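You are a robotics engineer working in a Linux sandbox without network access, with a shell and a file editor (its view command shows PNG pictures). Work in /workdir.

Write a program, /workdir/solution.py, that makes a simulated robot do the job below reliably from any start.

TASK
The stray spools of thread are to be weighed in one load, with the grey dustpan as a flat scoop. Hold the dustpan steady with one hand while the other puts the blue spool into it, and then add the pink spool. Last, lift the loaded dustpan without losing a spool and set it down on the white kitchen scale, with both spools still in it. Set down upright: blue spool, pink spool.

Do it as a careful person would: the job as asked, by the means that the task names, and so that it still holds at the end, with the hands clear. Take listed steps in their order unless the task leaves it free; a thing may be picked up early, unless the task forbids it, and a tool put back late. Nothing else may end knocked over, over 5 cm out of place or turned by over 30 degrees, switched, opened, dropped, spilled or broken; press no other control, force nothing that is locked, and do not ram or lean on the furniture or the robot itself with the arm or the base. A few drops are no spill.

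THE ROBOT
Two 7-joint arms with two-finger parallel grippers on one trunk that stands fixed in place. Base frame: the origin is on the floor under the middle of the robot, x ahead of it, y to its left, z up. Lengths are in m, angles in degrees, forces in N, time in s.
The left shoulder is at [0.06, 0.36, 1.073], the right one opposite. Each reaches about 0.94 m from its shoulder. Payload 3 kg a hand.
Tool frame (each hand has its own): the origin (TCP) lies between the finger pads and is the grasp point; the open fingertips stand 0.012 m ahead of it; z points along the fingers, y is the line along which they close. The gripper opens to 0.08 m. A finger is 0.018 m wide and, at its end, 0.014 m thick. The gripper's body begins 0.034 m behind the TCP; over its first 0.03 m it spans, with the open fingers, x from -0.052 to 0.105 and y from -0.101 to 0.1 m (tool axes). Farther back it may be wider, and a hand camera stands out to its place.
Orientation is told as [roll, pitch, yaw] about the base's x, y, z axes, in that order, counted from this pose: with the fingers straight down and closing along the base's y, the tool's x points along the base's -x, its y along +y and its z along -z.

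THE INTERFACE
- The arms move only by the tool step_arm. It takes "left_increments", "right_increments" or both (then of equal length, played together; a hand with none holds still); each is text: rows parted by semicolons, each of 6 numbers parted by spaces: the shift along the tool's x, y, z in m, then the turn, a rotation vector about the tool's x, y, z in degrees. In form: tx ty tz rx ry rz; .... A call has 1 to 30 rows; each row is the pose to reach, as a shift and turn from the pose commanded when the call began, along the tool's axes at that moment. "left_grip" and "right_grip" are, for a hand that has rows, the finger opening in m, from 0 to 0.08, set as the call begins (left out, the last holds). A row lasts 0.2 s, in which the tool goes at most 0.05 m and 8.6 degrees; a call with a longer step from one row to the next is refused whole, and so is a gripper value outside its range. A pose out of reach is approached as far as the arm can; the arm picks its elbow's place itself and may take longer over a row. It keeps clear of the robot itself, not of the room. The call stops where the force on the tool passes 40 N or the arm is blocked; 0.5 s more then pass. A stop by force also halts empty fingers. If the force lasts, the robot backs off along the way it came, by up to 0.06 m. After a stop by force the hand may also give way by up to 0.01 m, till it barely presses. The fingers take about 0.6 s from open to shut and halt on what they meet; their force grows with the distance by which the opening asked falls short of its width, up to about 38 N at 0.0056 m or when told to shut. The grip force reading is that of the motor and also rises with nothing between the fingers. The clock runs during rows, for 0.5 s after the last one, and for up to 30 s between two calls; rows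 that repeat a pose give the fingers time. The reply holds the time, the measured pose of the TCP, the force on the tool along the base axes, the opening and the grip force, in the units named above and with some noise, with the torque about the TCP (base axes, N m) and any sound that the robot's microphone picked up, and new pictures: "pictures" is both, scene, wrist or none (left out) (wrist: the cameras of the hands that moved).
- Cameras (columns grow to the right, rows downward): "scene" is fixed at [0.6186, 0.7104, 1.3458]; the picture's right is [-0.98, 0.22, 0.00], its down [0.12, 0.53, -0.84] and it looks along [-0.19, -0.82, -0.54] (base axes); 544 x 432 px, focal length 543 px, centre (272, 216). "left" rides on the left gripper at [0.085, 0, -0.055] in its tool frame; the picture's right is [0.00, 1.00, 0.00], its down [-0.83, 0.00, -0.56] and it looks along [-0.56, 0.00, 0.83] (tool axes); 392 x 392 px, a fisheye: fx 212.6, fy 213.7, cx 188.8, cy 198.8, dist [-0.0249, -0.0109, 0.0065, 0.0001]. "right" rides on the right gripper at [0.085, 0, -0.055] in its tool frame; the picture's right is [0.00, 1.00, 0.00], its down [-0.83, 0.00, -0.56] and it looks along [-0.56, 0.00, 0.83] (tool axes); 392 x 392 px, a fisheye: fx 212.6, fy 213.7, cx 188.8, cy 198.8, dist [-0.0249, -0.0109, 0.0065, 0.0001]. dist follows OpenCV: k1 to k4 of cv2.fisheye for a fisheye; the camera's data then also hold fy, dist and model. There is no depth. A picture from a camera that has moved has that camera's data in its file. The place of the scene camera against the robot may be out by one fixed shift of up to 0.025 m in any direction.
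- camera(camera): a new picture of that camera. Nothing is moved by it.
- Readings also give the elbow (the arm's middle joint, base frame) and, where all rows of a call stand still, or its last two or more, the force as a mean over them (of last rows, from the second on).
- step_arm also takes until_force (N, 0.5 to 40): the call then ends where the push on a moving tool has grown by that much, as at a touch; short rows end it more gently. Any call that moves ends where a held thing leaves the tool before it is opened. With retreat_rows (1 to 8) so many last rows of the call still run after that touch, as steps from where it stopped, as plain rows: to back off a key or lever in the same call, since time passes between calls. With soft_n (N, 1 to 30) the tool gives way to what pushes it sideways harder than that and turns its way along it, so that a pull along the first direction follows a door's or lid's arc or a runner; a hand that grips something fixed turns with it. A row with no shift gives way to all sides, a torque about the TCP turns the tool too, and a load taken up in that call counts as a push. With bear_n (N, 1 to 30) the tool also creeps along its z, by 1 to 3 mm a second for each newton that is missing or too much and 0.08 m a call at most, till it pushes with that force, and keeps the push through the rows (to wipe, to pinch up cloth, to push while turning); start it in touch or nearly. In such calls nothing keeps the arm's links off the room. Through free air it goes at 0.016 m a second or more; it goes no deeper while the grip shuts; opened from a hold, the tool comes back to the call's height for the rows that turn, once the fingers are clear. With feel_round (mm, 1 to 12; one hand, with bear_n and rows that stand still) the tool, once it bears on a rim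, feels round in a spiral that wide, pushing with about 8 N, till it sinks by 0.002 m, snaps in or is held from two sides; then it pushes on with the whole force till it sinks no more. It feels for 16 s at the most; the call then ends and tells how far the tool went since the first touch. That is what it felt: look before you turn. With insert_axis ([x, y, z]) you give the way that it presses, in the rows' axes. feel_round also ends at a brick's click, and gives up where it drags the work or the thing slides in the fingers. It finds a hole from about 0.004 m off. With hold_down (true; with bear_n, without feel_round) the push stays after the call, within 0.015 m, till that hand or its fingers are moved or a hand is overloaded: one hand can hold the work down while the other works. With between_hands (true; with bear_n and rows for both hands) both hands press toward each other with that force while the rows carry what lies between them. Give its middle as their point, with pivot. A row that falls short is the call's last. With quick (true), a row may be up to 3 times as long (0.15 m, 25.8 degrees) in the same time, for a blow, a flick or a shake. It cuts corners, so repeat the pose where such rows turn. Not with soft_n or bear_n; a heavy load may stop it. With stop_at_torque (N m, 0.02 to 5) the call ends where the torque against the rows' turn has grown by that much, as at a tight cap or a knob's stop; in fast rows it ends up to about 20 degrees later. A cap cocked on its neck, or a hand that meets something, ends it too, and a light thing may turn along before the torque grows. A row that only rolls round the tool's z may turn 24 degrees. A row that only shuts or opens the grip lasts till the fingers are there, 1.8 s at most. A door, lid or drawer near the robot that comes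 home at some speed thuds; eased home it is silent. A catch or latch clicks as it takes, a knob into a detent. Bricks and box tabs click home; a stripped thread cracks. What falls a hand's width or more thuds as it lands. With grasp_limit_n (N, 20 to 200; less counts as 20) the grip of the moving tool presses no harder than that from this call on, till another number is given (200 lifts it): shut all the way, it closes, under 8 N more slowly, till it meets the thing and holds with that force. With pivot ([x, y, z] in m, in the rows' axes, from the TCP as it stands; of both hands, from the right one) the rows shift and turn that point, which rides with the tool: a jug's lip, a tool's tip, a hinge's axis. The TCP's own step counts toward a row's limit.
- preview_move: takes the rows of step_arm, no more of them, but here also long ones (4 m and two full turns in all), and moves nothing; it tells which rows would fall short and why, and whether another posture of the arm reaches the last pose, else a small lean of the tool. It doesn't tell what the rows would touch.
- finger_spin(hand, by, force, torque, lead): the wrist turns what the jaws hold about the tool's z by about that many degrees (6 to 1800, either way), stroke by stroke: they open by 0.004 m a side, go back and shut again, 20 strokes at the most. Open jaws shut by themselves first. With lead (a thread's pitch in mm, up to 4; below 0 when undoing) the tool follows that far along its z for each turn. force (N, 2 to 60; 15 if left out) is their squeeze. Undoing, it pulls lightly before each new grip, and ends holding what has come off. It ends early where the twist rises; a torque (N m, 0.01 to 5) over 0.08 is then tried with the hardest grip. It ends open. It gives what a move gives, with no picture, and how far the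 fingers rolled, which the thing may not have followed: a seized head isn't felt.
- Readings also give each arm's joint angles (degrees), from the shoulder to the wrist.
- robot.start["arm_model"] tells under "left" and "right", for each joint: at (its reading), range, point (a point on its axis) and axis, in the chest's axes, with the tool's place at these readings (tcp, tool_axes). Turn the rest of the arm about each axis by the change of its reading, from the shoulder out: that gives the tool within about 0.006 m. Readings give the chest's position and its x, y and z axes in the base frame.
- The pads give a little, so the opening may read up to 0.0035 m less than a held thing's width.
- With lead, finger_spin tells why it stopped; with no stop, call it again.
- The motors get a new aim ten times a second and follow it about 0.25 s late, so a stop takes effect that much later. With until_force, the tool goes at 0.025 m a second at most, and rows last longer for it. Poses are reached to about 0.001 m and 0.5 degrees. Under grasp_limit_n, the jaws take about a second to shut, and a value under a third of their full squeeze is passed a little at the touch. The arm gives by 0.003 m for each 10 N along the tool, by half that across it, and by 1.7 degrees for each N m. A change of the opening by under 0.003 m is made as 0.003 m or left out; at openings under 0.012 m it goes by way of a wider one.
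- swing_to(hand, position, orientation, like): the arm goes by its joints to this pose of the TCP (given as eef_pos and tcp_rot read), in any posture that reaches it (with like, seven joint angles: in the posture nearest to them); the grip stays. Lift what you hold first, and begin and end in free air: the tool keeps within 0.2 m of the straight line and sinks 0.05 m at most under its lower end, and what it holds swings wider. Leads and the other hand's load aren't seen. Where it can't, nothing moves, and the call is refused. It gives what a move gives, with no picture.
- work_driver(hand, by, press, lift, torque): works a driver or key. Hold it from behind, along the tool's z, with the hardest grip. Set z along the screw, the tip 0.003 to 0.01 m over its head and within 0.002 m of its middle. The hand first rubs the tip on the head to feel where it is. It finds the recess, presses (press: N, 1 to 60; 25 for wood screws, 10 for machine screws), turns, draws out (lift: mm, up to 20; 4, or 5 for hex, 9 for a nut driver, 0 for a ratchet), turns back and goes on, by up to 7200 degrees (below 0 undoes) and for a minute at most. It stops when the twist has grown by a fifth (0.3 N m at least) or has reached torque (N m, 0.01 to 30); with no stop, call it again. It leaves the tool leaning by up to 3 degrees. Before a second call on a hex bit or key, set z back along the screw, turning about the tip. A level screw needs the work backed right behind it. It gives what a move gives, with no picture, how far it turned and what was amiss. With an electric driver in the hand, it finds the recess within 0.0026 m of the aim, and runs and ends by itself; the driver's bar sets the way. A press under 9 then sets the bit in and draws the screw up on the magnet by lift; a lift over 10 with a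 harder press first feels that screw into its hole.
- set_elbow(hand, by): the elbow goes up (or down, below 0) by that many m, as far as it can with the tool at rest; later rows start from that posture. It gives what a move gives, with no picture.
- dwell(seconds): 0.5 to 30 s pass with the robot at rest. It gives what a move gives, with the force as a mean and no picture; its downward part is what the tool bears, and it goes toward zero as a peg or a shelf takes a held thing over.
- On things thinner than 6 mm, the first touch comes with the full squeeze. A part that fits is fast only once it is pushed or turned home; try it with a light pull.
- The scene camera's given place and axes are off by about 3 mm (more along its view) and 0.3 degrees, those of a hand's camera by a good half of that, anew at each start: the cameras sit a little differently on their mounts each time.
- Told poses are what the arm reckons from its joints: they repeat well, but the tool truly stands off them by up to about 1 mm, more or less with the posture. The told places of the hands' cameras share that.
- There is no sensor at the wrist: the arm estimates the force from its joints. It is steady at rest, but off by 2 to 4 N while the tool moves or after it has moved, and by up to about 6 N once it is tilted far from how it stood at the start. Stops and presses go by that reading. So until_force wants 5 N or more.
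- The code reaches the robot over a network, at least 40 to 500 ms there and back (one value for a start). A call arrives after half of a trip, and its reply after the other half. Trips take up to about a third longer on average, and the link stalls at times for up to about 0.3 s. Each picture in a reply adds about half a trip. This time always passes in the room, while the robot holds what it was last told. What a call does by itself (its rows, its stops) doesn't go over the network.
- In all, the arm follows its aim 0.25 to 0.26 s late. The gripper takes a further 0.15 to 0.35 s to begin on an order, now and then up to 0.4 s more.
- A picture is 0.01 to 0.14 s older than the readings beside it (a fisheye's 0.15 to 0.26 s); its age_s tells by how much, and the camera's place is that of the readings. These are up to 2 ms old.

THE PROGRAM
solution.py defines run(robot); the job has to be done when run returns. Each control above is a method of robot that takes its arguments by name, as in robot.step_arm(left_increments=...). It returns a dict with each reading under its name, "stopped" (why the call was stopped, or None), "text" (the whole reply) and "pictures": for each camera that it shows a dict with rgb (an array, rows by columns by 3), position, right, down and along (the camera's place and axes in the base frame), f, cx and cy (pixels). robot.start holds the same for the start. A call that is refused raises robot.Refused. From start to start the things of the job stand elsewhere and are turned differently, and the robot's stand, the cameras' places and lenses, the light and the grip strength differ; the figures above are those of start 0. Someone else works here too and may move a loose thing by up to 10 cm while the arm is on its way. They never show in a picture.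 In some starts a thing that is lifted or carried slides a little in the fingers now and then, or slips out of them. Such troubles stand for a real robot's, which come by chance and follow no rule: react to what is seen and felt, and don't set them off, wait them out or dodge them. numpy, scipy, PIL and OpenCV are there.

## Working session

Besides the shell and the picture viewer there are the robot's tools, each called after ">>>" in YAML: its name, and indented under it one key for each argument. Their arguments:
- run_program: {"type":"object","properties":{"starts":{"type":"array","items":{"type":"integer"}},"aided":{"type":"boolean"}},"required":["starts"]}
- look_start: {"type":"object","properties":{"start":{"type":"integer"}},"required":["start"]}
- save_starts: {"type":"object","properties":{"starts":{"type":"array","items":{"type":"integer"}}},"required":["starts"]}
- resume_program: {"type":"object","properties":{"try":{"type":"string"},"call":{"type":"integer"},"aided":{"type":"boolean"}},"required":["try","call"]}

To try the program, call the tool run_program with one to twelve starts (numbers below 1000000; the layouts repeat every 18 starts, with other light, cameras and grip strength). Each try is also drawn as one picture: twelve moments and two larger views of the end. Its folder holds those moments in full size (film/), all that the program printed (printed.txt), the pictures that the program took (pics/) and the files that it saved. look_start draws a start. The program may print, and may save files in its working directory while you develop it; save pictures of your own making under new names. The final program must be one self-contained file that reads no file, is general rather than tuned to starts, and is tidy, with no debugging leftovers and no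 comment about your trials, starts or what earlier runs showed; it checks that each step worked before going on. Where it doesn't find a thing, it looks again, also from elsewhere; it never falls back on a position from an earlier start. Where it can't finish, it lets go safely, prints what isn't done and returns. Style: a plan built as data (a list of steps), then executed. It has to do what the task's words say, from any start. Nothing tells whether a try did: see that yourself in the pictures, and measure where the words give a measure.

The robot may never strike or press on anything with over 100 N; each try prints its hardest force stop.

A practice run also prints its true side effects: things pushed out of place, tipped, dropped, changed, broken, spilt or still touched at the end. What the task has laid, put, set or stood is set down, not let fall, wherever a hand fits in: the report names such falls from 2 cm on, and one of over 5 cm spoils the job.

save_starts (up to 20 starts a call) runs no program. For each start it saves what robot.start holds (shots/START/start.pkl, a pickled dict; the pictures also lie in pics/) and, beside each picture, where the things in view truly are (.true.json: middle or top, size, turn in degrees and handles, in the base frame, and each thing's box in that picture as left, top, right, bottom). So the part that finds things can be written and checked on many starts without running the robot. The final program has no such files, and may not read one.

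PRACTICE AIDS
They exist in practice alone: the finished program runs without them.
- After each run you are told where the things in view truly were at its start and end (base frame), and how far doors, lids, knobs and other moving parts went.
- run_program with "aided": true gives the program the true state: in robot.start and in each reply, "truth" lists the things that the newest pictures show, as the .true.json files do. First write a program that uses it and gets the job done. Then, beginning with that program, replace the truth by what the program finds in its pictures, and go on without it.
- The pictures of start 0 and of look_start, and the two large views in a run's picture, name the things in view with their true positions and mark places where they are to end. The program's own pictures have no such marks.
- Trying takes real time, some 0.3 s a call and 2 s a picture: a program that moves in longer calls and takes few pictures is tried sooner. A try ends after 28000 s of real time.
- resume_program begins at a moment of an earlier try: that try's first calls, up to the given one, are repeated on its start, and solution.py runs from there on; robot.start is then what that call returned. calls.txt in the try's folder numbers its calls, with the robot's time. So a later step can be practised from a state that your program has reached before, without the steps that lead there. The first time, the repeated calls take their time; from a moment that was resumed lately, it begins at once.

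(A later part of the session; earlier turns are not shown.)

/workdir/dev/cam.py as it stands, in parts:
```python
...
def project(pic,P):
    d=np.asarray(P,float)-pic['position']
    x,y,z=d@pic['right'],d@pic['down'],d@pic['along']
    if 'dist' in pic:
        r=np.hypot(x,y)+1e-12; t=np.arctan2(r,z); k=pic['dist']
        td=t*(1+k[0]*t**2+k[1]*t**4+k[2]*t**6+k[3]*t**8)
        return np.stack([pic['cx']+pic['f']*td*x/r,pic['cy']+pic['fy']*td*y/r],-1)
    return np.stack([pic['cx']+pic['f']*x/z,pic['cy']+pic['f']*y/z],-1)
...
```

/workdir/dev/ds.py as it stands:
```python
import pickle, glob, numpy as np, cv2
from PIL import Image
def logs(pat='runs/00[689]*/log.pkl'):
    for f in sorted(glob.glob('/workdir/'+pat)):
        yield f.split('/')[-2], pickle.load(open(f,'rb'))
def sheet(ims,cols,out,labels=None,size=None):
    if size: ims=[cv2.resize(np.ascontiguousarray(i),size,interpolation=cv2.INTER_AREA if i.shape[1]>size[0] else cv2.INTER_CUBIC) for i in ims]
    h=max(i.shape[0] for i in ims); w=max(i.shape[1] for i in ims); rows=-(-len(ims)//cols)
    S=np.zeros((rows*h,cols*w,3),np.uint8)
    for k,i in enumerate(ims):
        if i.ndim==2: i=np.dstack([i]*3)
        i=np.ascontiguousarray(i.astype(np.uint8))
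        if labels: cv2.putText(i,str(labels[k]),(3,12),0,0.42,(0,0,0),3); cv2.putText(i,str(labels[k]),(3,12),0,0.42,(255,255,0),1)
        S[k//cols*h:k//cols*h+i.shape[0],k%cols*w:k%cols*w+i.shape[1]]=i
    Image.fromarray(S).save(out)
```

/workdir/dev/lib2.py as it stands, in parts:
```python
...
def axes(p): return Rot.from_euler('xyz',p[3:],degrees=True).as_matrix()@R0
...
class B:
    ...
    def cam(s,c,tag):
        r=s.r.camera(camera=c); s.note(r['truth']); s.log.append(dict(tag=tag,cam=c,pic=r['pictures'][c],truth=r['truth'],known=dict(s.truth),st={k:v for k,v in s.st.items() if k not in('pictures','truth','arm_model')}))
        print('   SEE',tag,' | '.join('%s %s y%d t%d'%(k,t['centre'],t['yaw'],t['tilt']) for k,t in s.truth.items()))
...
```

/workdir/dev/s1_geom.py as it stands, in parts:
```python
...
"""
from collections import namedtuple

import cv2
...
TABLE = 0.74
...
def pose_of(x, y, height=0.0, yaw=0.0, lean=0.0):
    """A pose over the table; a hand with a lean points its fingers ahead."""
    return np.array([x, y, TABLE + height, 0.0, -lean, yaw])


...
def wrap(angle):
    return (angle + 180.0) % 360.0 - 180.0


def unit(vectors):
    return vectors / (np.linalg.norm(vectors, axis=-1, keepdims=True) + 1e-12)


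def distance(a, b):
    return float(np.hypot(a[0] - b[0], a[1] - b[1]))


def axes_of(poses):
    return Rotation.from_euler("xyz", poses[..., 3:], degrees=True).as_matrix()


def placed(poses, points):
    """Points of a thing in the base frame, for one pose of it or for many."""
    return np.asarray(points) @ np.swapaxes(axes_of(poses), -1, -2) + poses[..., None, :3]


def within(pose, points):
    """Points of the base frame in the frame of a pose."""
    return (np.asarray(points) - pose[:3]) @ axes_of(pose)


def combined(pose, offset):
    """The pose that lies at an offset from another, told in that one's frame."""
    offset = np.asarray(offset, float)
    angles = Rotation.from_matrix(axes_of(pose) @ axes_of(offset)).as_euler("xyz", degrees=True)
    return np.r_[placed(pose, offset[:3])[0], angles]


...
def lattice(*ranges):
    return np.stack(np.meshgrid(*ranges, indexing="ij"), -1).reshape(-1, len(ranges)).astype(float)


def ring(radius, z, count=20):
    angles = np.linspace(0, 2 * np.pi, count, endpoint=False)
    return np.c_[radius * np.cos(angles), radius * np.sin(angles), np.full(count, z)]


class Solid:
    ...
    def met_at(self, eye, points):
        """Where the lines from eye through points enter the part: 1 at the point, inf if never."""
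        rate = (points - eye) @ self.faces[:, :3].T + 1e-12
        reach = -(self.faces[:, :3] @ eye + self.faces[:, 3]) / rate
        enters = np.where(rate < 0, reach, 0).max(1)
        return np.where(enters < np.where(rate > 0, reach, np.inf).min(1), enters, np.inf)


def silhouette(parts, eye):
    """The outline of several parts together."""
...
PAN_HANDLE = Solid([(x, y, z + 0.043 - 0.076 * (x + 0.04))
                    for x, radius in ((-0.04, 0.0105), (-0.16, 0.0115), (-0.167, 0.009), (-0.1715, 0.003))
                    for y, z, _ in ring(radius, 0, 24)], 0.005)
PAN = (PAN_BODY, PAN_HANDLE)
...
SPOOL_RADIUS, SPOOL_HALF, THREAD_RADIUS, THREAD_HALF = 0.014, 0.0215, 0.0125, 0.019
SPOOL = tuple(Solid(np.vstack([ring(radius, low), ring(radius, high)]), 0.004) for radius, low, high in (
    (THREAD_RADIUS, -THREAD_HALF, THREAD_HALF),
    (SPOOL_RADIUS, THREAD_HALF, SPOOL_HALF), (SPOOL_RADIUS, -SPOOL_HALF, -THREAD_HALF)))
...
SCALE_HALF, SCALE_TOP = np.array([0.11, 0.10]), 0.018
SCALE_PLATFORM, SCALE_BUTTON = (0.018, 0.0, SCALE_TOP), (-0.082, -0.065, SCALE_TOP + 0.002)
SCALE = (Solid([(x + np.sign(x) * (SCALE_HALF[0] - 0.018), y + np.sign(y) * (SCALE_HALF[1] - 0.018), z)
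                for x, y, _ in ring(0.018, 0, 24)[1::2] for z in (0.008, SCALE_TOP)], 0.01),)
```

View /workdir/tmp/a.png

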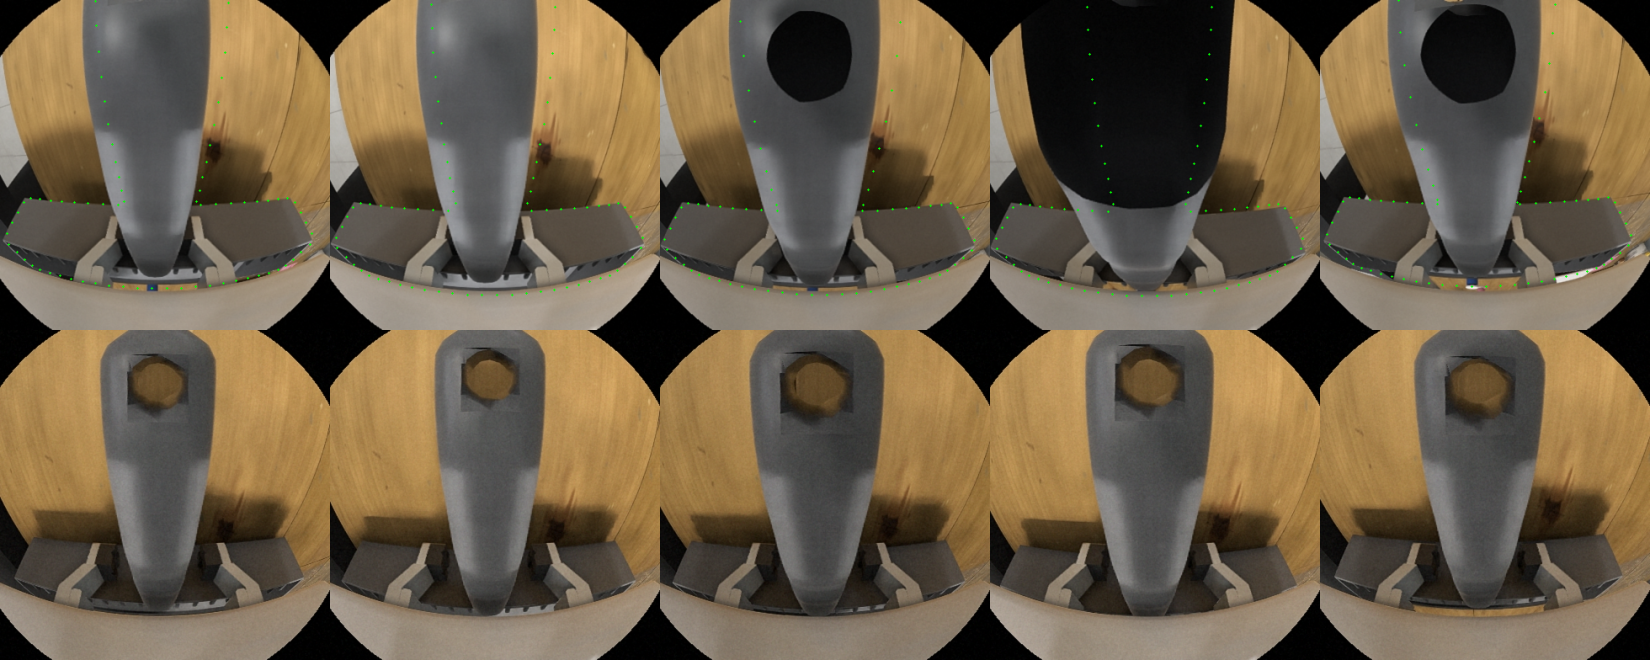

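```bash
cd /workdir/dev; sed -i 's/((-0.04, 0.0105), (-0.16, 0.0115), (-0.167, 0.009), (-0.1715, 0.003))/((-0.04, 0.0105), (-0.157, 0.011), (-0.164, 0.0085), (-0.168, 0.003))/; s/for y, z, _ in ring(radius, 0, 24)\], 0.005)/for y, z, _ in ring(radius, 0, 24)], 0.004)/' s1_geom.py
cat > s2_see.py <<'E'


# ---------------------------------------------------------------- seeing

def ramp(values, low, high):
    return np.clip((values - low) / (high - low), 0.0, 1.0)


# A tone is (red over green, green over blue, brightness, seen); the ratios hold in shadow too.
def wood(tones):
    return ramp(tones[..., 1], 0.12, 0.30)


def blue(tones):
    return ramp(-tones[..., 0] - tones[..., 1], 0.12, 0.32)


def pink(tones):
    return ramp(np.minimum(tones[..., 0], tones[..., 0] - tones[..., 1]), 0.15, 0.33)


def bright(tones):
    return ramp(tones[..., 2], 3.6, 5.2)


def white(tones):
    return ramp(tones[..., 2], 4.3, 4.9) * (1 - ramp(np.abs(tones[..., :2]).max(-1), 0.10, 0.22))


THREADS = {"blue": blue, "pink": pink}
TONE_STEPS = np.array([0.25, 0.2, 0.4], np.float32)


class View:
    """A hand camera's picture, with the hand's own parts blanked out."""

    def __init__(self, picture, hand_pose, opening):
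        self.eye = np.asarray(picture["position"], float)
        self.axes = np.array([picture["right"], picture["down"], picture["along"]], float)
        self.focal = np.array([picture["f"], picture["fy"]], float)
        self.centre = np.array([picture["cx"], picture["cy"]], float)
        self.lens = np.r_[np.asarray(picture["dist"], float)[::-1], 1.0]
        rgb = np.asarray(picture["rgb"], np.float32)
        red, green, navy = np.moveaxis(np.log(cv2.GaussianBlur(rgb, (0, 0), 0.7) + 6), -1, 0)
        pixels = np.dstack(np.meshgrid(np.arange(rgb.shape[1]), np.arange(rgb.shape[0])))
        self.rays = self._rays(pixels)
        seen = np.linalg.norm(pixels - np.array(rgb.shape[1::-1]) / 2, axis=-1) < 0.54 * rgb.shape[0]
        seen &= ~self._on_hand(hand_pose, opening)
        self.tones = np.dstack([red - green, green - navy, (red + green + navy) / 3, seen]).astype(np.float32)

    def _rays(self, pixels):
        flat = (pixels - self.centre) / self.focal
        bent = angle = np.linalg.norm(flat, axis=-1, keepdims=True)
        for _ in range(4):
            angle = bent / np.polyval(self.lens, angle ** 2)
        return np.concatenate([unit(flat) * np.sin(angle), np.cos(angle)], -1) @ self.axes

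    def _on_hand(self, hand_pose, opening):
        eye, rays = within(hand_pose, self.eye), self.rays @ axes_of(hand_pose)
        covered = rays[..., 2] < -0.38 * rays[..., 0]
        for x in (-0.011, 0.0, 0.011):
            hit = eye + rays * (x - eye[0]) / np.maximum(rays[..., :1], 1e-6)
            aside, behind = np.abs(hit[..., 1]) - opening / 2, -hit[..., 2] + 0.015
            covered |= (behind > 0) & (aside > -0.002) & (aside < 0.017 + np.maximum(0, behind - 0.015))
        return covered

    def read(self, points):
        """The tones at which points of the base frame appear."""
        local = ((points - self.eye) @ self.axes.T).astype(np.float32)
        radius = np.hypot(local[..., 0], local[..., 1]) + 1e-9
        angle = np.arctan2(radius, local[..., 2])
        pixels = local[..., :2] * (angle * np.polyval(self.lens, np.minimum(angle, 1.4) ** 2) / radius)[..., None]
        pixels = (pixels * self.focal + self.centre).astype(np.float32).reshape(-1, points.shape[-2], 2)
        tones = cv2.remap(self.tones, pixels, None, cv2.INTER_LINEAR).reshape(points.shape[:-1] + (4,))
        tones[..., 3] = tones[..., 3] > 0.99
        return tones

    def blanked(self, parts, pose):
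        """This view without what a thing at a known pose hides."""
        view = copy.copy(self)
        view.tones = self.tones.copy()
        eye = within(pose, self.eye)
        ahead = eye + self.rays[::2, ::2].reshape(-1, 3) @ axes_of(pose)
        hidden = np.any([np.isfinite(part.met_at(eye, ahead)) for part in parts], axis=0)
        hidden = cv2.dilate(hidden.reshape(self.rays[::2, ::2].shape[:2]).astype(np.uint8), np.ones((5, 5)))
        view.tones[..., 3] *= 1 - cv2.resize(hidden, self.tones.shape[1::-1])
        return view


def share(values, seen):
    """The mean of values over the probes that are seen."""
    return (values * seen).sum(-1) / np.maximum(seen.sum(-1), 1.0)


def edge_probes(view, parts, pose, poses, gap):
    """For each trial pose: the tones just inside and outside the outline, the step between, and what is seen."""
    eye = within(pose, view.eye)
    points, out = silhouette(parts, eye)
    finest = 1.5 * np.linalg.norm(points - eye, axis=1, keepdims=True) / view.focal[0]
    inner = view.read(placed(poses, points - out * np.maximum(min(gap, 0.008), finest)))
    outer = view.read(placed(poses, points + out * np.maximum(gap, finest)))
    step = np.tanh(np.linalg.norm((inner - outer)[..., :3] / TONE_STEPS, axis=-1)) * (1 - wood(inner))
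    return outer, step, inner[..., 3] * outer[..., 3]


def outline_score(parts):
    def score(view, pose, poses, gap):
        _, step, seen = edge_probes(view, parts, pose, poses, gap)
        return ((step - 0.3) * seen).sum(-1)
    return score


def outline_quality(views, parts, pose):
    """How much of a model's outline is met by an edge, and how much of it is in view (1 for all, once)."""
    _, steps, seen = zip(*(edge_probes(view, parts, pose, pose, 0.002) for view in views))
    return float(share(np.hstack(steps), np.hstack(seen))), float(sum(part.mean() for part in seen))


TRIALS = np.vstack([np.zeros(6), np.random.default_rng(0).uniform(-1, 1, (399, 6))])


def fit(views, score, pose, reach, rounds=6, pivot=(0, 0, 0)):
    """The best pose within a reach along and about the thing's own axes, searched from coarse to fine."""
    for left in range(rounds, 0, -1):
        offsets = TRIALS * reach
        offsets[:, :3] += pivot - axes_of(offsets) @ np.asarray(pivot, float)
        poses = combined(pose, offsets)
        scores = sum(score(view, pose, poses, max(reach[:3]) / 2.5) for view in views)
        pose = combined(pose, offsets[np.argsort(-scores, kind="stable")[:2 if left > 2 else 8]].mean(0))
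        reach = np.multiply(reach, 0.55)
    return pose


# A pattern lists, for a height and a kind of tone, boxes (weight, x from, x to, |y| from, |y| to) in the thing's frame.
PAN_PATTERN = (
    (0.015, wood, ((-1.0, -0.03, 0.16, 0, 0.11), (0.4, -0.03, 0.16, 0.14, 0.16), (0.3, 0.19, 0.21, 0, 0.11))),
    (0.048, wood, ((-0.7, -0.16, -0.07, 0, 0.009), (0.7, -0.16, -0.07, 0.022, 0.045))),
    (0.003, bright, ((-0.7, 0.138, 0.165, 0, 0.1), (0.7, 0.085, 0.12, 0, 0.1))))
SCALE_PATTERN = (
    (SCALE_TOP, white, ((1.0, -0.1, 0.1, 0, 0.09),)),
    (SCALE_TOP, wood, ((0.4, -0.1, 0.1, 0.11, 0.135), (0.2, -0.145, -0.12, 0, 0.09), (0.2, 0.12, 0.145, 0, 0.09))))
MAP_CELL = 0.007
MAP_X, MAP_Y = np.arange(0.05, 1.1, MAP_CELL), np.arange(-0.75, 0.85, MAP_CELL)


def likely_poses(views, pattern, count):
    """The places on the table, and the turns, at which a pattern matches best."""
    yaws = np.arange(-180, 180, 7.5)
    cells = np.arange(-34, 35) * MAP_CELL
    scores = np.zeros((len(yaws), len(MAP_X), len(MAP_Y)), np.float32)
    for height, kind, boxes in pattern:
        tones = [view.read(lattice(MAP_X, MAP_Y, [TABLE + height]).reshape(len(MAP_X), -1, 3)) for view in views]
        layer = sum((kind(one) - 0.5) * one[..., 3] for one in tones) / np.maximum(1, sum(one[..., 3] for one in tones))
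        for score, yaw in zip(scores, yaws):
            x, y, _ = np.abs(axes_of(pose_of(0, 0))) @ (lattice(cells, cells, [0]) @ axes_of(pose_of(0, 0, 0, yaw))).T
            kernel = np.zeros(len(x), np.float32)
            for weight, x_from, x_to, y_from, y_to in boxes:
                inside = (x >= x_from) & (x <= x_to) & (np.abs(y) >= y_from) & (np.abs(y) <= y_to)
                kernel += weight * inside / inside.sum()
            score += cv2.filter2D(layer, -1, kernel.reshape(len(cells), -1), borderType=cv2.BORDER_CONSTANT)
    found = []
    for _ in range(count):
        turn, i, j = np.unravel_index(scores.argmax(), scores.shape)
        found.append(pose_of(MAP_X[i], MAP_Y[j], 0.0, yaws[turn]))
        scores[np.abs(wrap(yaws - yaws[turn])) < 20, max(i - 6, 0):i + 7, max(j - 6, 0):j + 7] = -9
    return found


def best_outline(views, parts, guesses, least_seen, reach=(0.02, 0.02, 0, 0, 0, 7), pivot=(0, 0, 0)):
    """The best of the guesses once fitted, or None if no outline is truly there."""
    fits = [fit(views, outline_score(parts), guess, reach, pivot=pivot) for guess in guesses]
    rated = [(*outline_quality(views, parts, pose), pose) for pose in fits]
    good = [(quality - 0.3) * seen if quality > 0.62 and seen > least_seen else 0 for quality, seen, _ in rated]
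    return fits[int(np.argmax(good))] if max(good) > 0 else None


def find_pan(views):
    return best_outline(views, PAN, likely_poses(views, PAN_PATTERN, 3), 0.55)


def find_scale(views):
    """The scale, turned so that its dark button is where the model has it."""
    pose = best_outline(views, SCALE, likely_poses(views, SCALE_PATTERN, 4), 0.6)
    if pose is None:
        return None
    turns = [pose + [0, 0, 0, 0, 0, turn] for turn in (0, 180)]
    shades = []
    for turn in turns:
        tones = np.vstack([view.read(placed(turn, ring(0.006, 0, 8) + SCALE_BUTTON)) for view in views])
        shades.append(share(tones[:, 2] - 9, tones[:, 3]))
    return turns[int(np.argmin(shades))]


def spool_marks(view, thread, pose, poses, gap):
    """For each trial pose: outline, thread colour, colour spilling outside, white end face, and how they count."""
    eye = within(pose, view.eye)
    outer, step, seen = edge_probes(view, SPOOL, pose, poses, gap)
    side = np.vstack([ring(THREAD_RADIUS, z) for z in np.linspace(-0.016, 0.016, 7)])
    shown = (unit(side[:, :2]) @ unit(eye[:2]) > 0.5) & np.all([part.met_at(eye, side) > 1 for part in SPOOL[1:]], 0)
    wound = view.read(placed(poses, np.vstack([side[shown], np.zeros(3)])))[..., :-1, :]
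    end = np.sign(eye[2]) * SPOOL_HALF
    face = view.read(placed(poses, np.vstack([[0, 0, end], ring(0.0085, end, 12)])))
    hole = ramp(face[..., 1:, 2].mean(-1) - face[..., 0, 2], 0.0, 0.4) * face[..., 0, 3]
    flange = share(white(face[..., 1:, :]), face[..., 1:, 3]) * (0.6 + 0.4 * hole)
    facing = ramp(abs(unit(eye - [0, 0, end])[2]), 0.15, 0.45)
    return (share(step, seen), share(thread(wound), wound[..., 3]), share(thread(outer), seen),
            facing * flange + (1 - facing) * 0.6)


def fit_spool(view, colour, guess, reach=0.02):
    """A spool of this colour near the guess, standing or lying as that does: its pose and how sure that is."""
    def score(view, pose, poses, gap):
        outline, wound, spill, flange = spool_marks(view, THREADS[colour], pose, poses, gap)
        return 1.5 * outline + wound - spill + flange

    pose = fit([view], score, guess, (reach, reach, 0, 0, 0, 0) if stands(guess) else (0, reach, reach, 40, 0, 0))
    outline, wound, spill, flange = spool_marks(view, THREADS[colour], pose, pose, 0.0025)
    return pose, float(min(outline, wound + 0.2, 1 - 2 * spill, flange + 0.15) + (outline + wound + flange) / 10)


def stands(spool):
    return abs(axes_of(spool)[2, 2]) > 0.8


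def find_spool(views, colour, floor_under):
    """The spool of this colour, or None; floor_under tells the height of what lies under a point."""
    best, surest = None, 0.75
    for view in views:
        mask = (THREADS[colour](view.tones) * view.tones[..., 3] > 0.5).astype(np.uint8)
        count, labels, stats, _ = cv2.connectedComponentsWithStats(mask)
        for label in range(1, count):
            ray = unit(view.rays[labels == label].mean(0))
            if ray[2] > -0.3:
                continue
            floor = floor_under(view.eye + ray * (TABLE + 0.03 - view.eye[2]) / ray[2])
            away = (TABLE + floor + 0.02 - view.eye[2]) / ray[2]
            x, y, _ = view.eye + ray * away
            area = stats[label, cv2.CC_STAT_AREA] * (away / view.focal[0]) ** 2
            if not (0.4e-4 < area < 16e-4 and 0.1 < x < 1.0 and away < 0.75):
                continue
            fits = [fit_spool(view, colour, pose_of(x, y, floor + SPOOL_HALF))]
            if fits[0][1] < 1.0:
                fits += [fit_spool(view, colour, pose_of(x, y, floor + SPOOL_RADIUS, yaw, 89.9)) for yaw in (0, 60, 120)]
            for pose, sure in fits:
                if sure - 0.1 * away > surest:
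                    best, surest = pose, sure - 0.1 * away
    return best
E
python - <<'E'
import re
s=open('s1_geom.py').read()
s=s.replace('from collections import namedtuple\n','import copy\nfrom collections import namedtuple\n')
s=s.replace('''    return np.r_[placed(pose, offset[:3])[0], angles]''','''    return np.concatenate([offset[..., :3] @ axes_of(pose).T + pose[:3], angles], -1)''')
open('s1_geom.py','w').write(s)
s=open('s2_see.py').read()
s=s.replace("x, y, _ = np.abs(axes_of(pose_of(0, 0))) @ (lattice(cells, cells, [0]) @ axes_of(pose_of(0, 0, 0, yaw))).T","x, y, _ = (lattice(cells, cells, [0]) @ axes_of(pose_of(0, 0, 0, yaw))).T")
open('s2_see.py','w').write(s)
E
cat > tl.py <<'E'
import time,sys
exec(open('/workdir/dev/s1_geom.py').read()+open('/workdir/dev/s2_see.py').read())
from ds import *
import cam
def tpose(name,t):
    c=np.array(t['centre'],float)
    if name=='pan': return np.r_[c[:2],c[2]-0.032,0,0,t['yaw']]
    if name=='scale': return np.r_[c[:2],TABLE,0,0,t['yaw']+90]
    return np.r_[c,0,0,0]
M=dict(pan=PAN,scale=SCALE,blue=SPOOL,pink=SPOOL)
def draw(pic,items,k=2,view=None):
    im=pic['rgb'].copy()
    if view is not None: im[view.tones[...,3]<.5,0]=150
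    im=cv2.resize(im,None,fx=k,fy=k,interpolation=cv2.INTER_CUBIC)
    for n,p,*col in items:
        if p is None: continue
        pts,_=silhouette(M[n],within(p,pic['position']))
        for u,v in cam.project(pic,placed(p,pts)):
            cv2.circle(im,(int(round((u+.5)*k-.5)),int(round((v+.5)*k-.5))),1,col[0] if col else (0,255,0),-1)
    return im
def hp(e): h=e['cam']; return np.array(list(e['st'][h+'_eef_pos'])+list(e['st'][h+'_tcp_rot']))
def V(e): return View(e['pic'],hp(e),e['st'][e['cam']+'_opening'])
def err(p,t): return 'NONE' if p is None else '%5.1f %5.1f %4.1f'%(*(1000*(p-t)[:2]),wrap(p[5]-t[5]))
E
cat > t1.py <<'E'
from tl import *
for n,l in logs():
    s=[e for e in l if e['tag']=='survey']
    if not s: continue
    t0=time.time(); vs=[V(e) for e in s]; k=s[-1]['known']; t1=time.time()
    p=find_pan(vs); t2=time.time(); sc=find_scale(vs); t3=time.time()
    sp={c:find_spool(vs,c,lambda q:0) for c in THREADS}; t4=time.time()
    print(n,'pan',err(p,tpose('pan',k['pan'])),np.round(outline_quality(vs,PAN,p),2) if p is not None else '','| scale',err(sc,tpose('scale',k['scale'])),np.round(outline_quality(vs,SCALE,sc),2) if sc is not None else '',*['| %s %s %s'%(c,err(sp[c],tpose(c,k[c]))[:11],'' if sp[c] is None or stands(sp[c]) else 'LY') for c in sp],'t %.1f %.1f %.1f %.1f'%(t1-t0,t2-t1,t3-t2,t4-t3))
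L=dict(logs()); ims=[]
for n,tag in (('008_start1','survey'),('008_start1','blue_around'),('008_start1','choked')):
    e=[e for e in L[n] if e['tag']==tag][-1]; ims.append(draw(e['pic'],[],1,V(e)))
sheet(ims,3,'../tmp/a.png')
E
python t1.py
```

```text
006_start2 pan NONE  | scale NONE  | blue NONE  | pink NONE  t 0.1 0.6 0.4 0.0
008_start0 pan NONE  | scale NONE  | blue NONE  | pink NONE  t 0.1 0.6 0.4 0.0
008_start1 pan NONE  | scale NONE  | blue NONE  | pink NONE  t 0.1 0.6 0.5 0.0
008_start2 pan NONE  | scale NONE  | blue NONE  | pink NONE  t 0.1 0.6 0.4 0.0
008_start8 pan NONE  | scale NONE  | blue NONE  | pink NONE  t 0.0 0.6 0.4 0.0
009_start10 pan NONE  | scale NONE  | blue NONE  | pink NONE  t 0.1 0.6 0.5 0.0
009_start11 pan NONE  | scale NONE  | blue NONE  | pink NONE  t 0.1 0.6 0.4 0.0
009_start12 pan NONE  | scale NONE  | blue NONE  | pink NONE  t 0.0 0.6 0.4 0.0
009_start13 pan NONE  | scale NONE  | blue NONE  | pink NONE  t 0.1 0.6 0.4 0.0
009_start16 pan NONE  | scale NONE  | blue NONE  | pink NONE  t 0.1 0.6 0.5 0.0
009_start4 pan NONE  | scale NONE  | blue NONE  | pink NONE  t 0.0 0.6 0.5 0.0
009_start6 pan NONE  | scale NONE  | blue NONE  | pink NONE  t 0.0 0.6 0.5 0.0
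009_start8 pan NONE  | scale NONE  | blue NONE  | pink NONE  t 0.0 0.6 0.5 0.0
```

View /workdir/tmp/a.png

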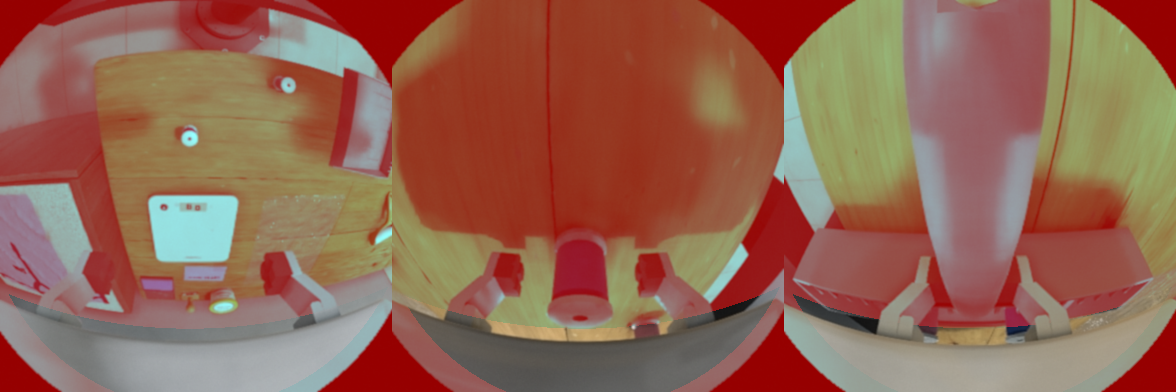

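```bash
cd /workdir/dev; sed -i 's/covered = rays\[..., 2\] < -0.38 \* rays\[..., 0\]/covered = rays[..., 2] > -0.34 * rays[..., 0]/; s/, -hit\[..., 2\] + 0.015/, hit[..., 2] + 0.015/' s2_see.py; python t1.py
```

```text
006_start2 pan  -1.6  -2.0 -0.3 [0.84 1.76] | scale   0.3  -1.7  0.2 [0.94 1.9 ] | blue  -0.8  -4.6  | pink  -0.2  -4.8  t 0.1 0.6 0.4 0.3
008_start0 pan  -1.5  -0.1  0.2 [0.84 2.  ] | scale  -1.3  -2.2  0.1 [0.97 1.9 ] | blue  -1.3  -1.3  | pink  -3.9   0.2  t 0.1 0.6 0.4 0.1
008_start1 pan  -0.6  -0.2  0.1 [0.87 1.32] | scale  -0.4  -1.7  0.6 [0.97 1.88] | blue  -0.8  -2.4  | pink  -1.0  -1.6  t 0.1 0.6 0.4 0.5
008_start2 pan  -1.5  -2.5 -0.2 [0.83 1.76] | scale   0.8  -1.5  0.3 [0.94 1.89] | blue  -0.7  -4.7  | pink  -0.4  -4.8  t 0.0 0.6 0.4 0.3
008_start8 pan  -0.5  -2.1  0.2 [0.91 1.93] | scale   0.0  -1.8 -0.5 [0.98 1.8 ] | blue  -1.6   1.3  | pink NONE  t 0.0 0.6 0.4 0.0
009_start10 pan   0.6  -0.9 -0.4 [0.93 1.8 ] | scale   2.8  -0.3 -0.4 [0.98 1.94] | blue   0.6   0.6  | pink NONE  t 0.1 0.6 0.4 0.0
009_start11 pan  -1.0   0.5 -0.6 [0.88 1.58] | scale   0.7  -3.0 -0.3 [0.94 2.  ] | blue  -0.3  -0.5  | pink  -1.3   0.5  t 0.0 0.6 0.4 0.8
009_start12 pan   0.9   1.6  0.1 [0.9  1.25] | scale   0.9  -0.4 -0.3 [0.99 2.  ] | blue NONE  | pink   1.2  -0.6  t 0.0 0.6 0.4 0.3
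009_start13 pan  -2.3   0.5  0.0 [0.85 2.  ] | scale   1.0  -1.6  0.2 [0.96 1.9 ] | blue NONE  | pink   0.4  -4.5  t 0.0 0.6 0.4 0.6
009_start16 pan  -0.5  -2.2 -0.3 [0.78 1.76] | scale  -1.0  -0.6  0.3 [0.98 1.9 ] | blue  -2.7   7.7  | pink  -8.0  -2.2 LY t 0.0 0.6 0.4 0.4
009_start4 pan  -2.7   3.4  0.0 [0.9 1.4] | scale  -1.3  -3.5 -0.3 [0.98 1.88] | blue  -2.2   0.1  | pink  -0.9  -3.0  t 0.0 0.5 0.4 1.0
009_start6 pan  -1.3   0.9  0.0 [0.82 1.34] | scale   1.4  -1.2  0.0 [0.96 2.  ] | blue  -0.8  -2.0  | pink  -0.2  -0.6  t 0.0 0.6 0.4 0.8
009_start8 pan   0.0  -2.3  0.1 [0.9  1.93] | scale   0.5  -2.0 -0.4 [0.98 1.8 ] | blue  -0.7   0.7  | pink NONE  t 0.0 0.6 0.4 0.1
```

View /workdir/tmp/a.png

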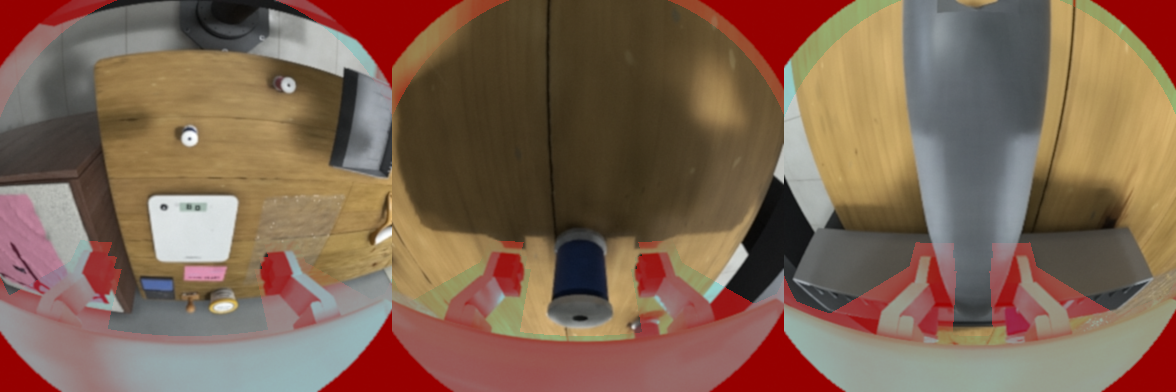

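```bash
cd /workdir/dev; cat > t2.py <<'E'
from tl import *
import collections
R=collections.defaultdict(list); bad=[]
for n,l in logs():
    for e in l:
        tag=e['tag']; k=e['known']; 
        if not tag.endswith(('hover','near','around','check','end','set','scale','lost1','lost2')): continue
        v=V(e); pan=tpose('pan',k['pan'])
        def floor(q):
            u,w,_=within(pan,q); return pan[2]-TABLE+PAN_FLOOR if PAN_BACK<u<PAN_LIP and abs(w)<PAN_SIDE else 0
        for c in THREADS:
            p=find_spool([v],c,floor); t=tpose(c,k[c]); key=tag.replace(c,'own').replace('blue','other').replace('pink','other')
            if p is None: R[key].append(None); 
            else:
                d=distance(p,t)*1000; ok=stands(p)==(k[c]['tilt']<30); R[key].append(d)
                if d>12 or not ok or (key.startswith('own') and d>3): print(n,tag,c,'err %.1f'%d,'stands',stands(p),'tilt',k[c]['tilt'],'sure %.2f'%fit_spool(v,c,p,.003)[1]); bad.append(draw(e['pic'],[(c,p)],1))
            if p is None and key in('own_near','own_hover','own_check','other_check','end'): 
                if (tag,c)!=('blue_check','pink'): print(n,tag,e['cam'],c,'MISS tilt',k[c]['tilt'],'sure %.2f'%fit_spool(v,c,t,.003)[1]); bad.append(draw(e['pic'],[(c,t,(255,0,0))],1))
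for k,v in R.items():
    d=[x for x in v if x is not None]; print('%-13s %d/%d'%(k,len(d),len(v)),np.percentile(d,[50,90,100]).round(1) if d else '')
sheet(bad[:20],5,'../tmp/a.png',list(range(20)),size=(330,330))
E
time python t2.py
```

```text
006_start2 blue_hover right blue MISS tilt 0 sure 0.45
006_start2 blue_around blue err 8.9 stands True tilt 0 sure 0.93
006_start2 blue_check right blue MISS tilt 90 sure 0.70
006_start2 pink_hover pink err 3.1 stands True tilt 0 sure 1.07
006_start2 pink_around pink err 3.9 stands True tilt 0 sure 0.99
006_start2 pink_set pink err 13.3 stands False tilt 90 sure 0.99
006_start2 pink_check blue err 13.5 stands True tilt 90 sure 0.81
006_start2 pink_check pink err 3.2 stands False tilt 90 sure 0.98
006_start2 end left pink MISS tilt 90 sure 0.00
006_start2 end right pink MISS tilt 90 sure 0.24
008_start0 blue_hover right blue MISS tilt 0 sure 0.67
008_start0 blue_around pink err 10.6 stands False tilt 0 sure 1.00
008_start0 blue_set blue err 9.9 stands False tilt 0 sure 0.96
008_start0 pink_set blue err 12.6 stands False tilt 0 sure 0.86
008_start0 pink_set pink err 9.0 stands False tilt 0 sure 0.94
008_start0 scale blue err 13.6 stands False tilt 0 sure 0.99
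008_start1 blue_hover right blue MISS tilt 0 sure 0.54
008_start1 blue_near pink err 11.6 stands False tilt 0 sure 0.98
008_start1 blue_set blue err 9.8 stands False tilt 0 sure 0.95
008_start2 blue_hover right blue MISS tilt 0 sure 0.40
008_start2 blue_near blue err 3.5 stands True tilt 0 sure 0.99
008_start2 blue_near blue err 3.9 stands True tilt 0 sure 1.14
008_start2 blue_near blue err 3.0 stands True tilt 0 sure 1.10
008_start2 blue_around blue err 14.6 stands False tilt 0 sure 0.84
008_start2 blue_set blue err 13.9 stands False tilt 0 sure 0.84
008_start2 pink_hover blue err 12.5 stands True tilt 0 sure 0.87
008_start2 pink_around pink err 3.7 stands True tilt 0 sure 0.90
008_start2 pink_set pink err 13.8 stands False tilt 0 sure 0.83
008_start2 pink_check pink err 4.0 stands True tilt 0 sure 1.10
008_start2 end blue err 10.6 stands False tilt 0 sure 0.82
008_start8 blue_hover right blue MISS tilt 0 sure 0.60
009_start10 pan_around pink err 10.8 stands False tilt 0 sure 0.35
009_start10 blue_around pink err 22.2 stands True tilt 0 sure 0.94
009_start10 blue_set blue err 13.2 stands False tilt 1 sure 0.84
009_start10 pink_near pink err 3.2 stands True tilt 0 sure 1.25
009_start10 pink_around pink err 3.1 stands True tilt 0 sure 1.25
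009_start11 blue_hover right blue MISS tilt 0 sure 0.45
009_start11 blue_set blue err 9.8 stands False tilt 1 sure 0.89
009_start12 blue_hover right blue MISS tilt 0 sure 0.56
009_start13 blue_hover right blue MISS tilt 0 sure 0.57
009_start13 blue_near blue err 13.6 stands True tilt 0 sure 1.23
009_start13 blue_near pink err 13.1 stands False tilt 0 sure 0.98
009_start13 blue_around blue err 3.5 stands True tilt 0 sure 0.74
009_start13 blue_around pink err 12.8 stands False tilt 0 sure 0.80
009_start13 blue_set blue err 11.4 stands False tilt 0 sure 0.84
009_start13 pink_near blue err 18.9 stands True tilt 0 sure 0.80
009_start13 pink_around pink err 3.3 stands True tilt 0 sure 0.86
009_start13 pink_set blue err 12.6 stands True tilt 0 sure 0.91
009_start16 blue_hover right blue MISS tilt 0 sure 0.64
009_start16 blue_near blue err 3.3 stands True tilt 0 sure 1.11
009_start16 blue_around blue err 11.2 stands False tilt 0 sure 0.93
009_start16 blue_set blue err 12.0 stands False tilt 0 sure 0.95
009_start16 pink_around pink err 10.8 stands False tilt 0 sure 0.94
009_start16 pink_set blue err 17.4 stands False tilt 0 sure 0.90
009_start16 pink_set pink err 12.3 stands False tilt 0 sure 0.94
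009_start16 pink_check pink err 3.1 stands True tilt 0 sure 1.12
009_start4 blue_hover right blue MISS tilt 0 sure 0.67
009_start4 blue_around blue err 10.9 stands False tilt 0 sure 0.82
009_start4 blue_set blue err 9.5 stands False tilt 1 sure 0.86
009_start4 blue_check blue err 3.0 stands True tilt 0 sure 1.10
009_start4 pink_set pink err 11.1 stands False tilt 0 sure 0.89
009_start6 blue_hover right blue MISS tilt 0 sure 0.42
009_start6 blue_near blue err 3.8 stands True tilt 0 sure 1.04
009_start6 blue_near pink err 6.3 stands False tilt 0 sure 0.97
009_start6 blue_around blue err 11.3 stands True tilt 0 sure 0.80
009_start6 blue_set blue err 13.4 stands False tilt 0 sure 0.84
009_start6 blue_check blue err 5.2 stands True tilt 0 sure 1.09
009_start6 pink_hover blue err 13.3 stands True tilt 0 sure 0.96
009_start6 pink_near pink err 5.1 stands True tilt 0 sure 1.25
009_start6 pink_set pink err 11.5 stands False tilt 0 sure 0.87
009_start6 pink_check pink err 5.3 stands True tilt 0 sure 1.17
009_start6 end blue err 14.0 stands True tilt 0 sure 0.89
009_start8 blue_hover right blue MISS tilt 0 sure 0.58
009_start8 pink_hover pink err 3.3 stands True tilt 0 sure 1.03
009_start8 pink_near right pink MISS tilt 0 sure 0.35
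009_start8 pink_near blue err 13.0 stands False tilt 1 sure 0.95
009_start8 scale blue err 6.0 stands False tilt 1 sure 0.81
009_start8 end blue err 259.0 stands False tilt 0 sure 1.01
pan_hover     25/32 [3.8 5.5 9.7]
pan_near      1/40 [2.5 2.5 2.5]
own_hover     12/24 [1.7 3.1 3.3]
other_hover   19/24 [ 3.9 11.5 13.3]
own_near      28/29 [ 1.8  3.9 13.6]
other_near    12/29 [ 4.2 13.1 18.9]
own_around    21/24 [ 3.1 11.2 14.6]
other_around  7/24 [ 9.5 16.6 22.2]
own_set       18/21 [11.3 13.5 13.9]
other_set     10/21 [10.6 13.1 17.4]
own_check     20/21 [1.9 4.1 5.3]
other_check   10/21 [ 2.   6.7 13.5]
scale         3/20 [ 6.  12.1 13.6]
end           34/36 [  3.4   8.2 259. ]
pan_around    1/30 [10.8 10.8 10.8]
lost1         5/6 [1.7 2.7 3.3]
lost2         7/12 [3.  5.1 5.6]
real	0m47.477s
user	0m47.164s
sys	0m0.562s
```

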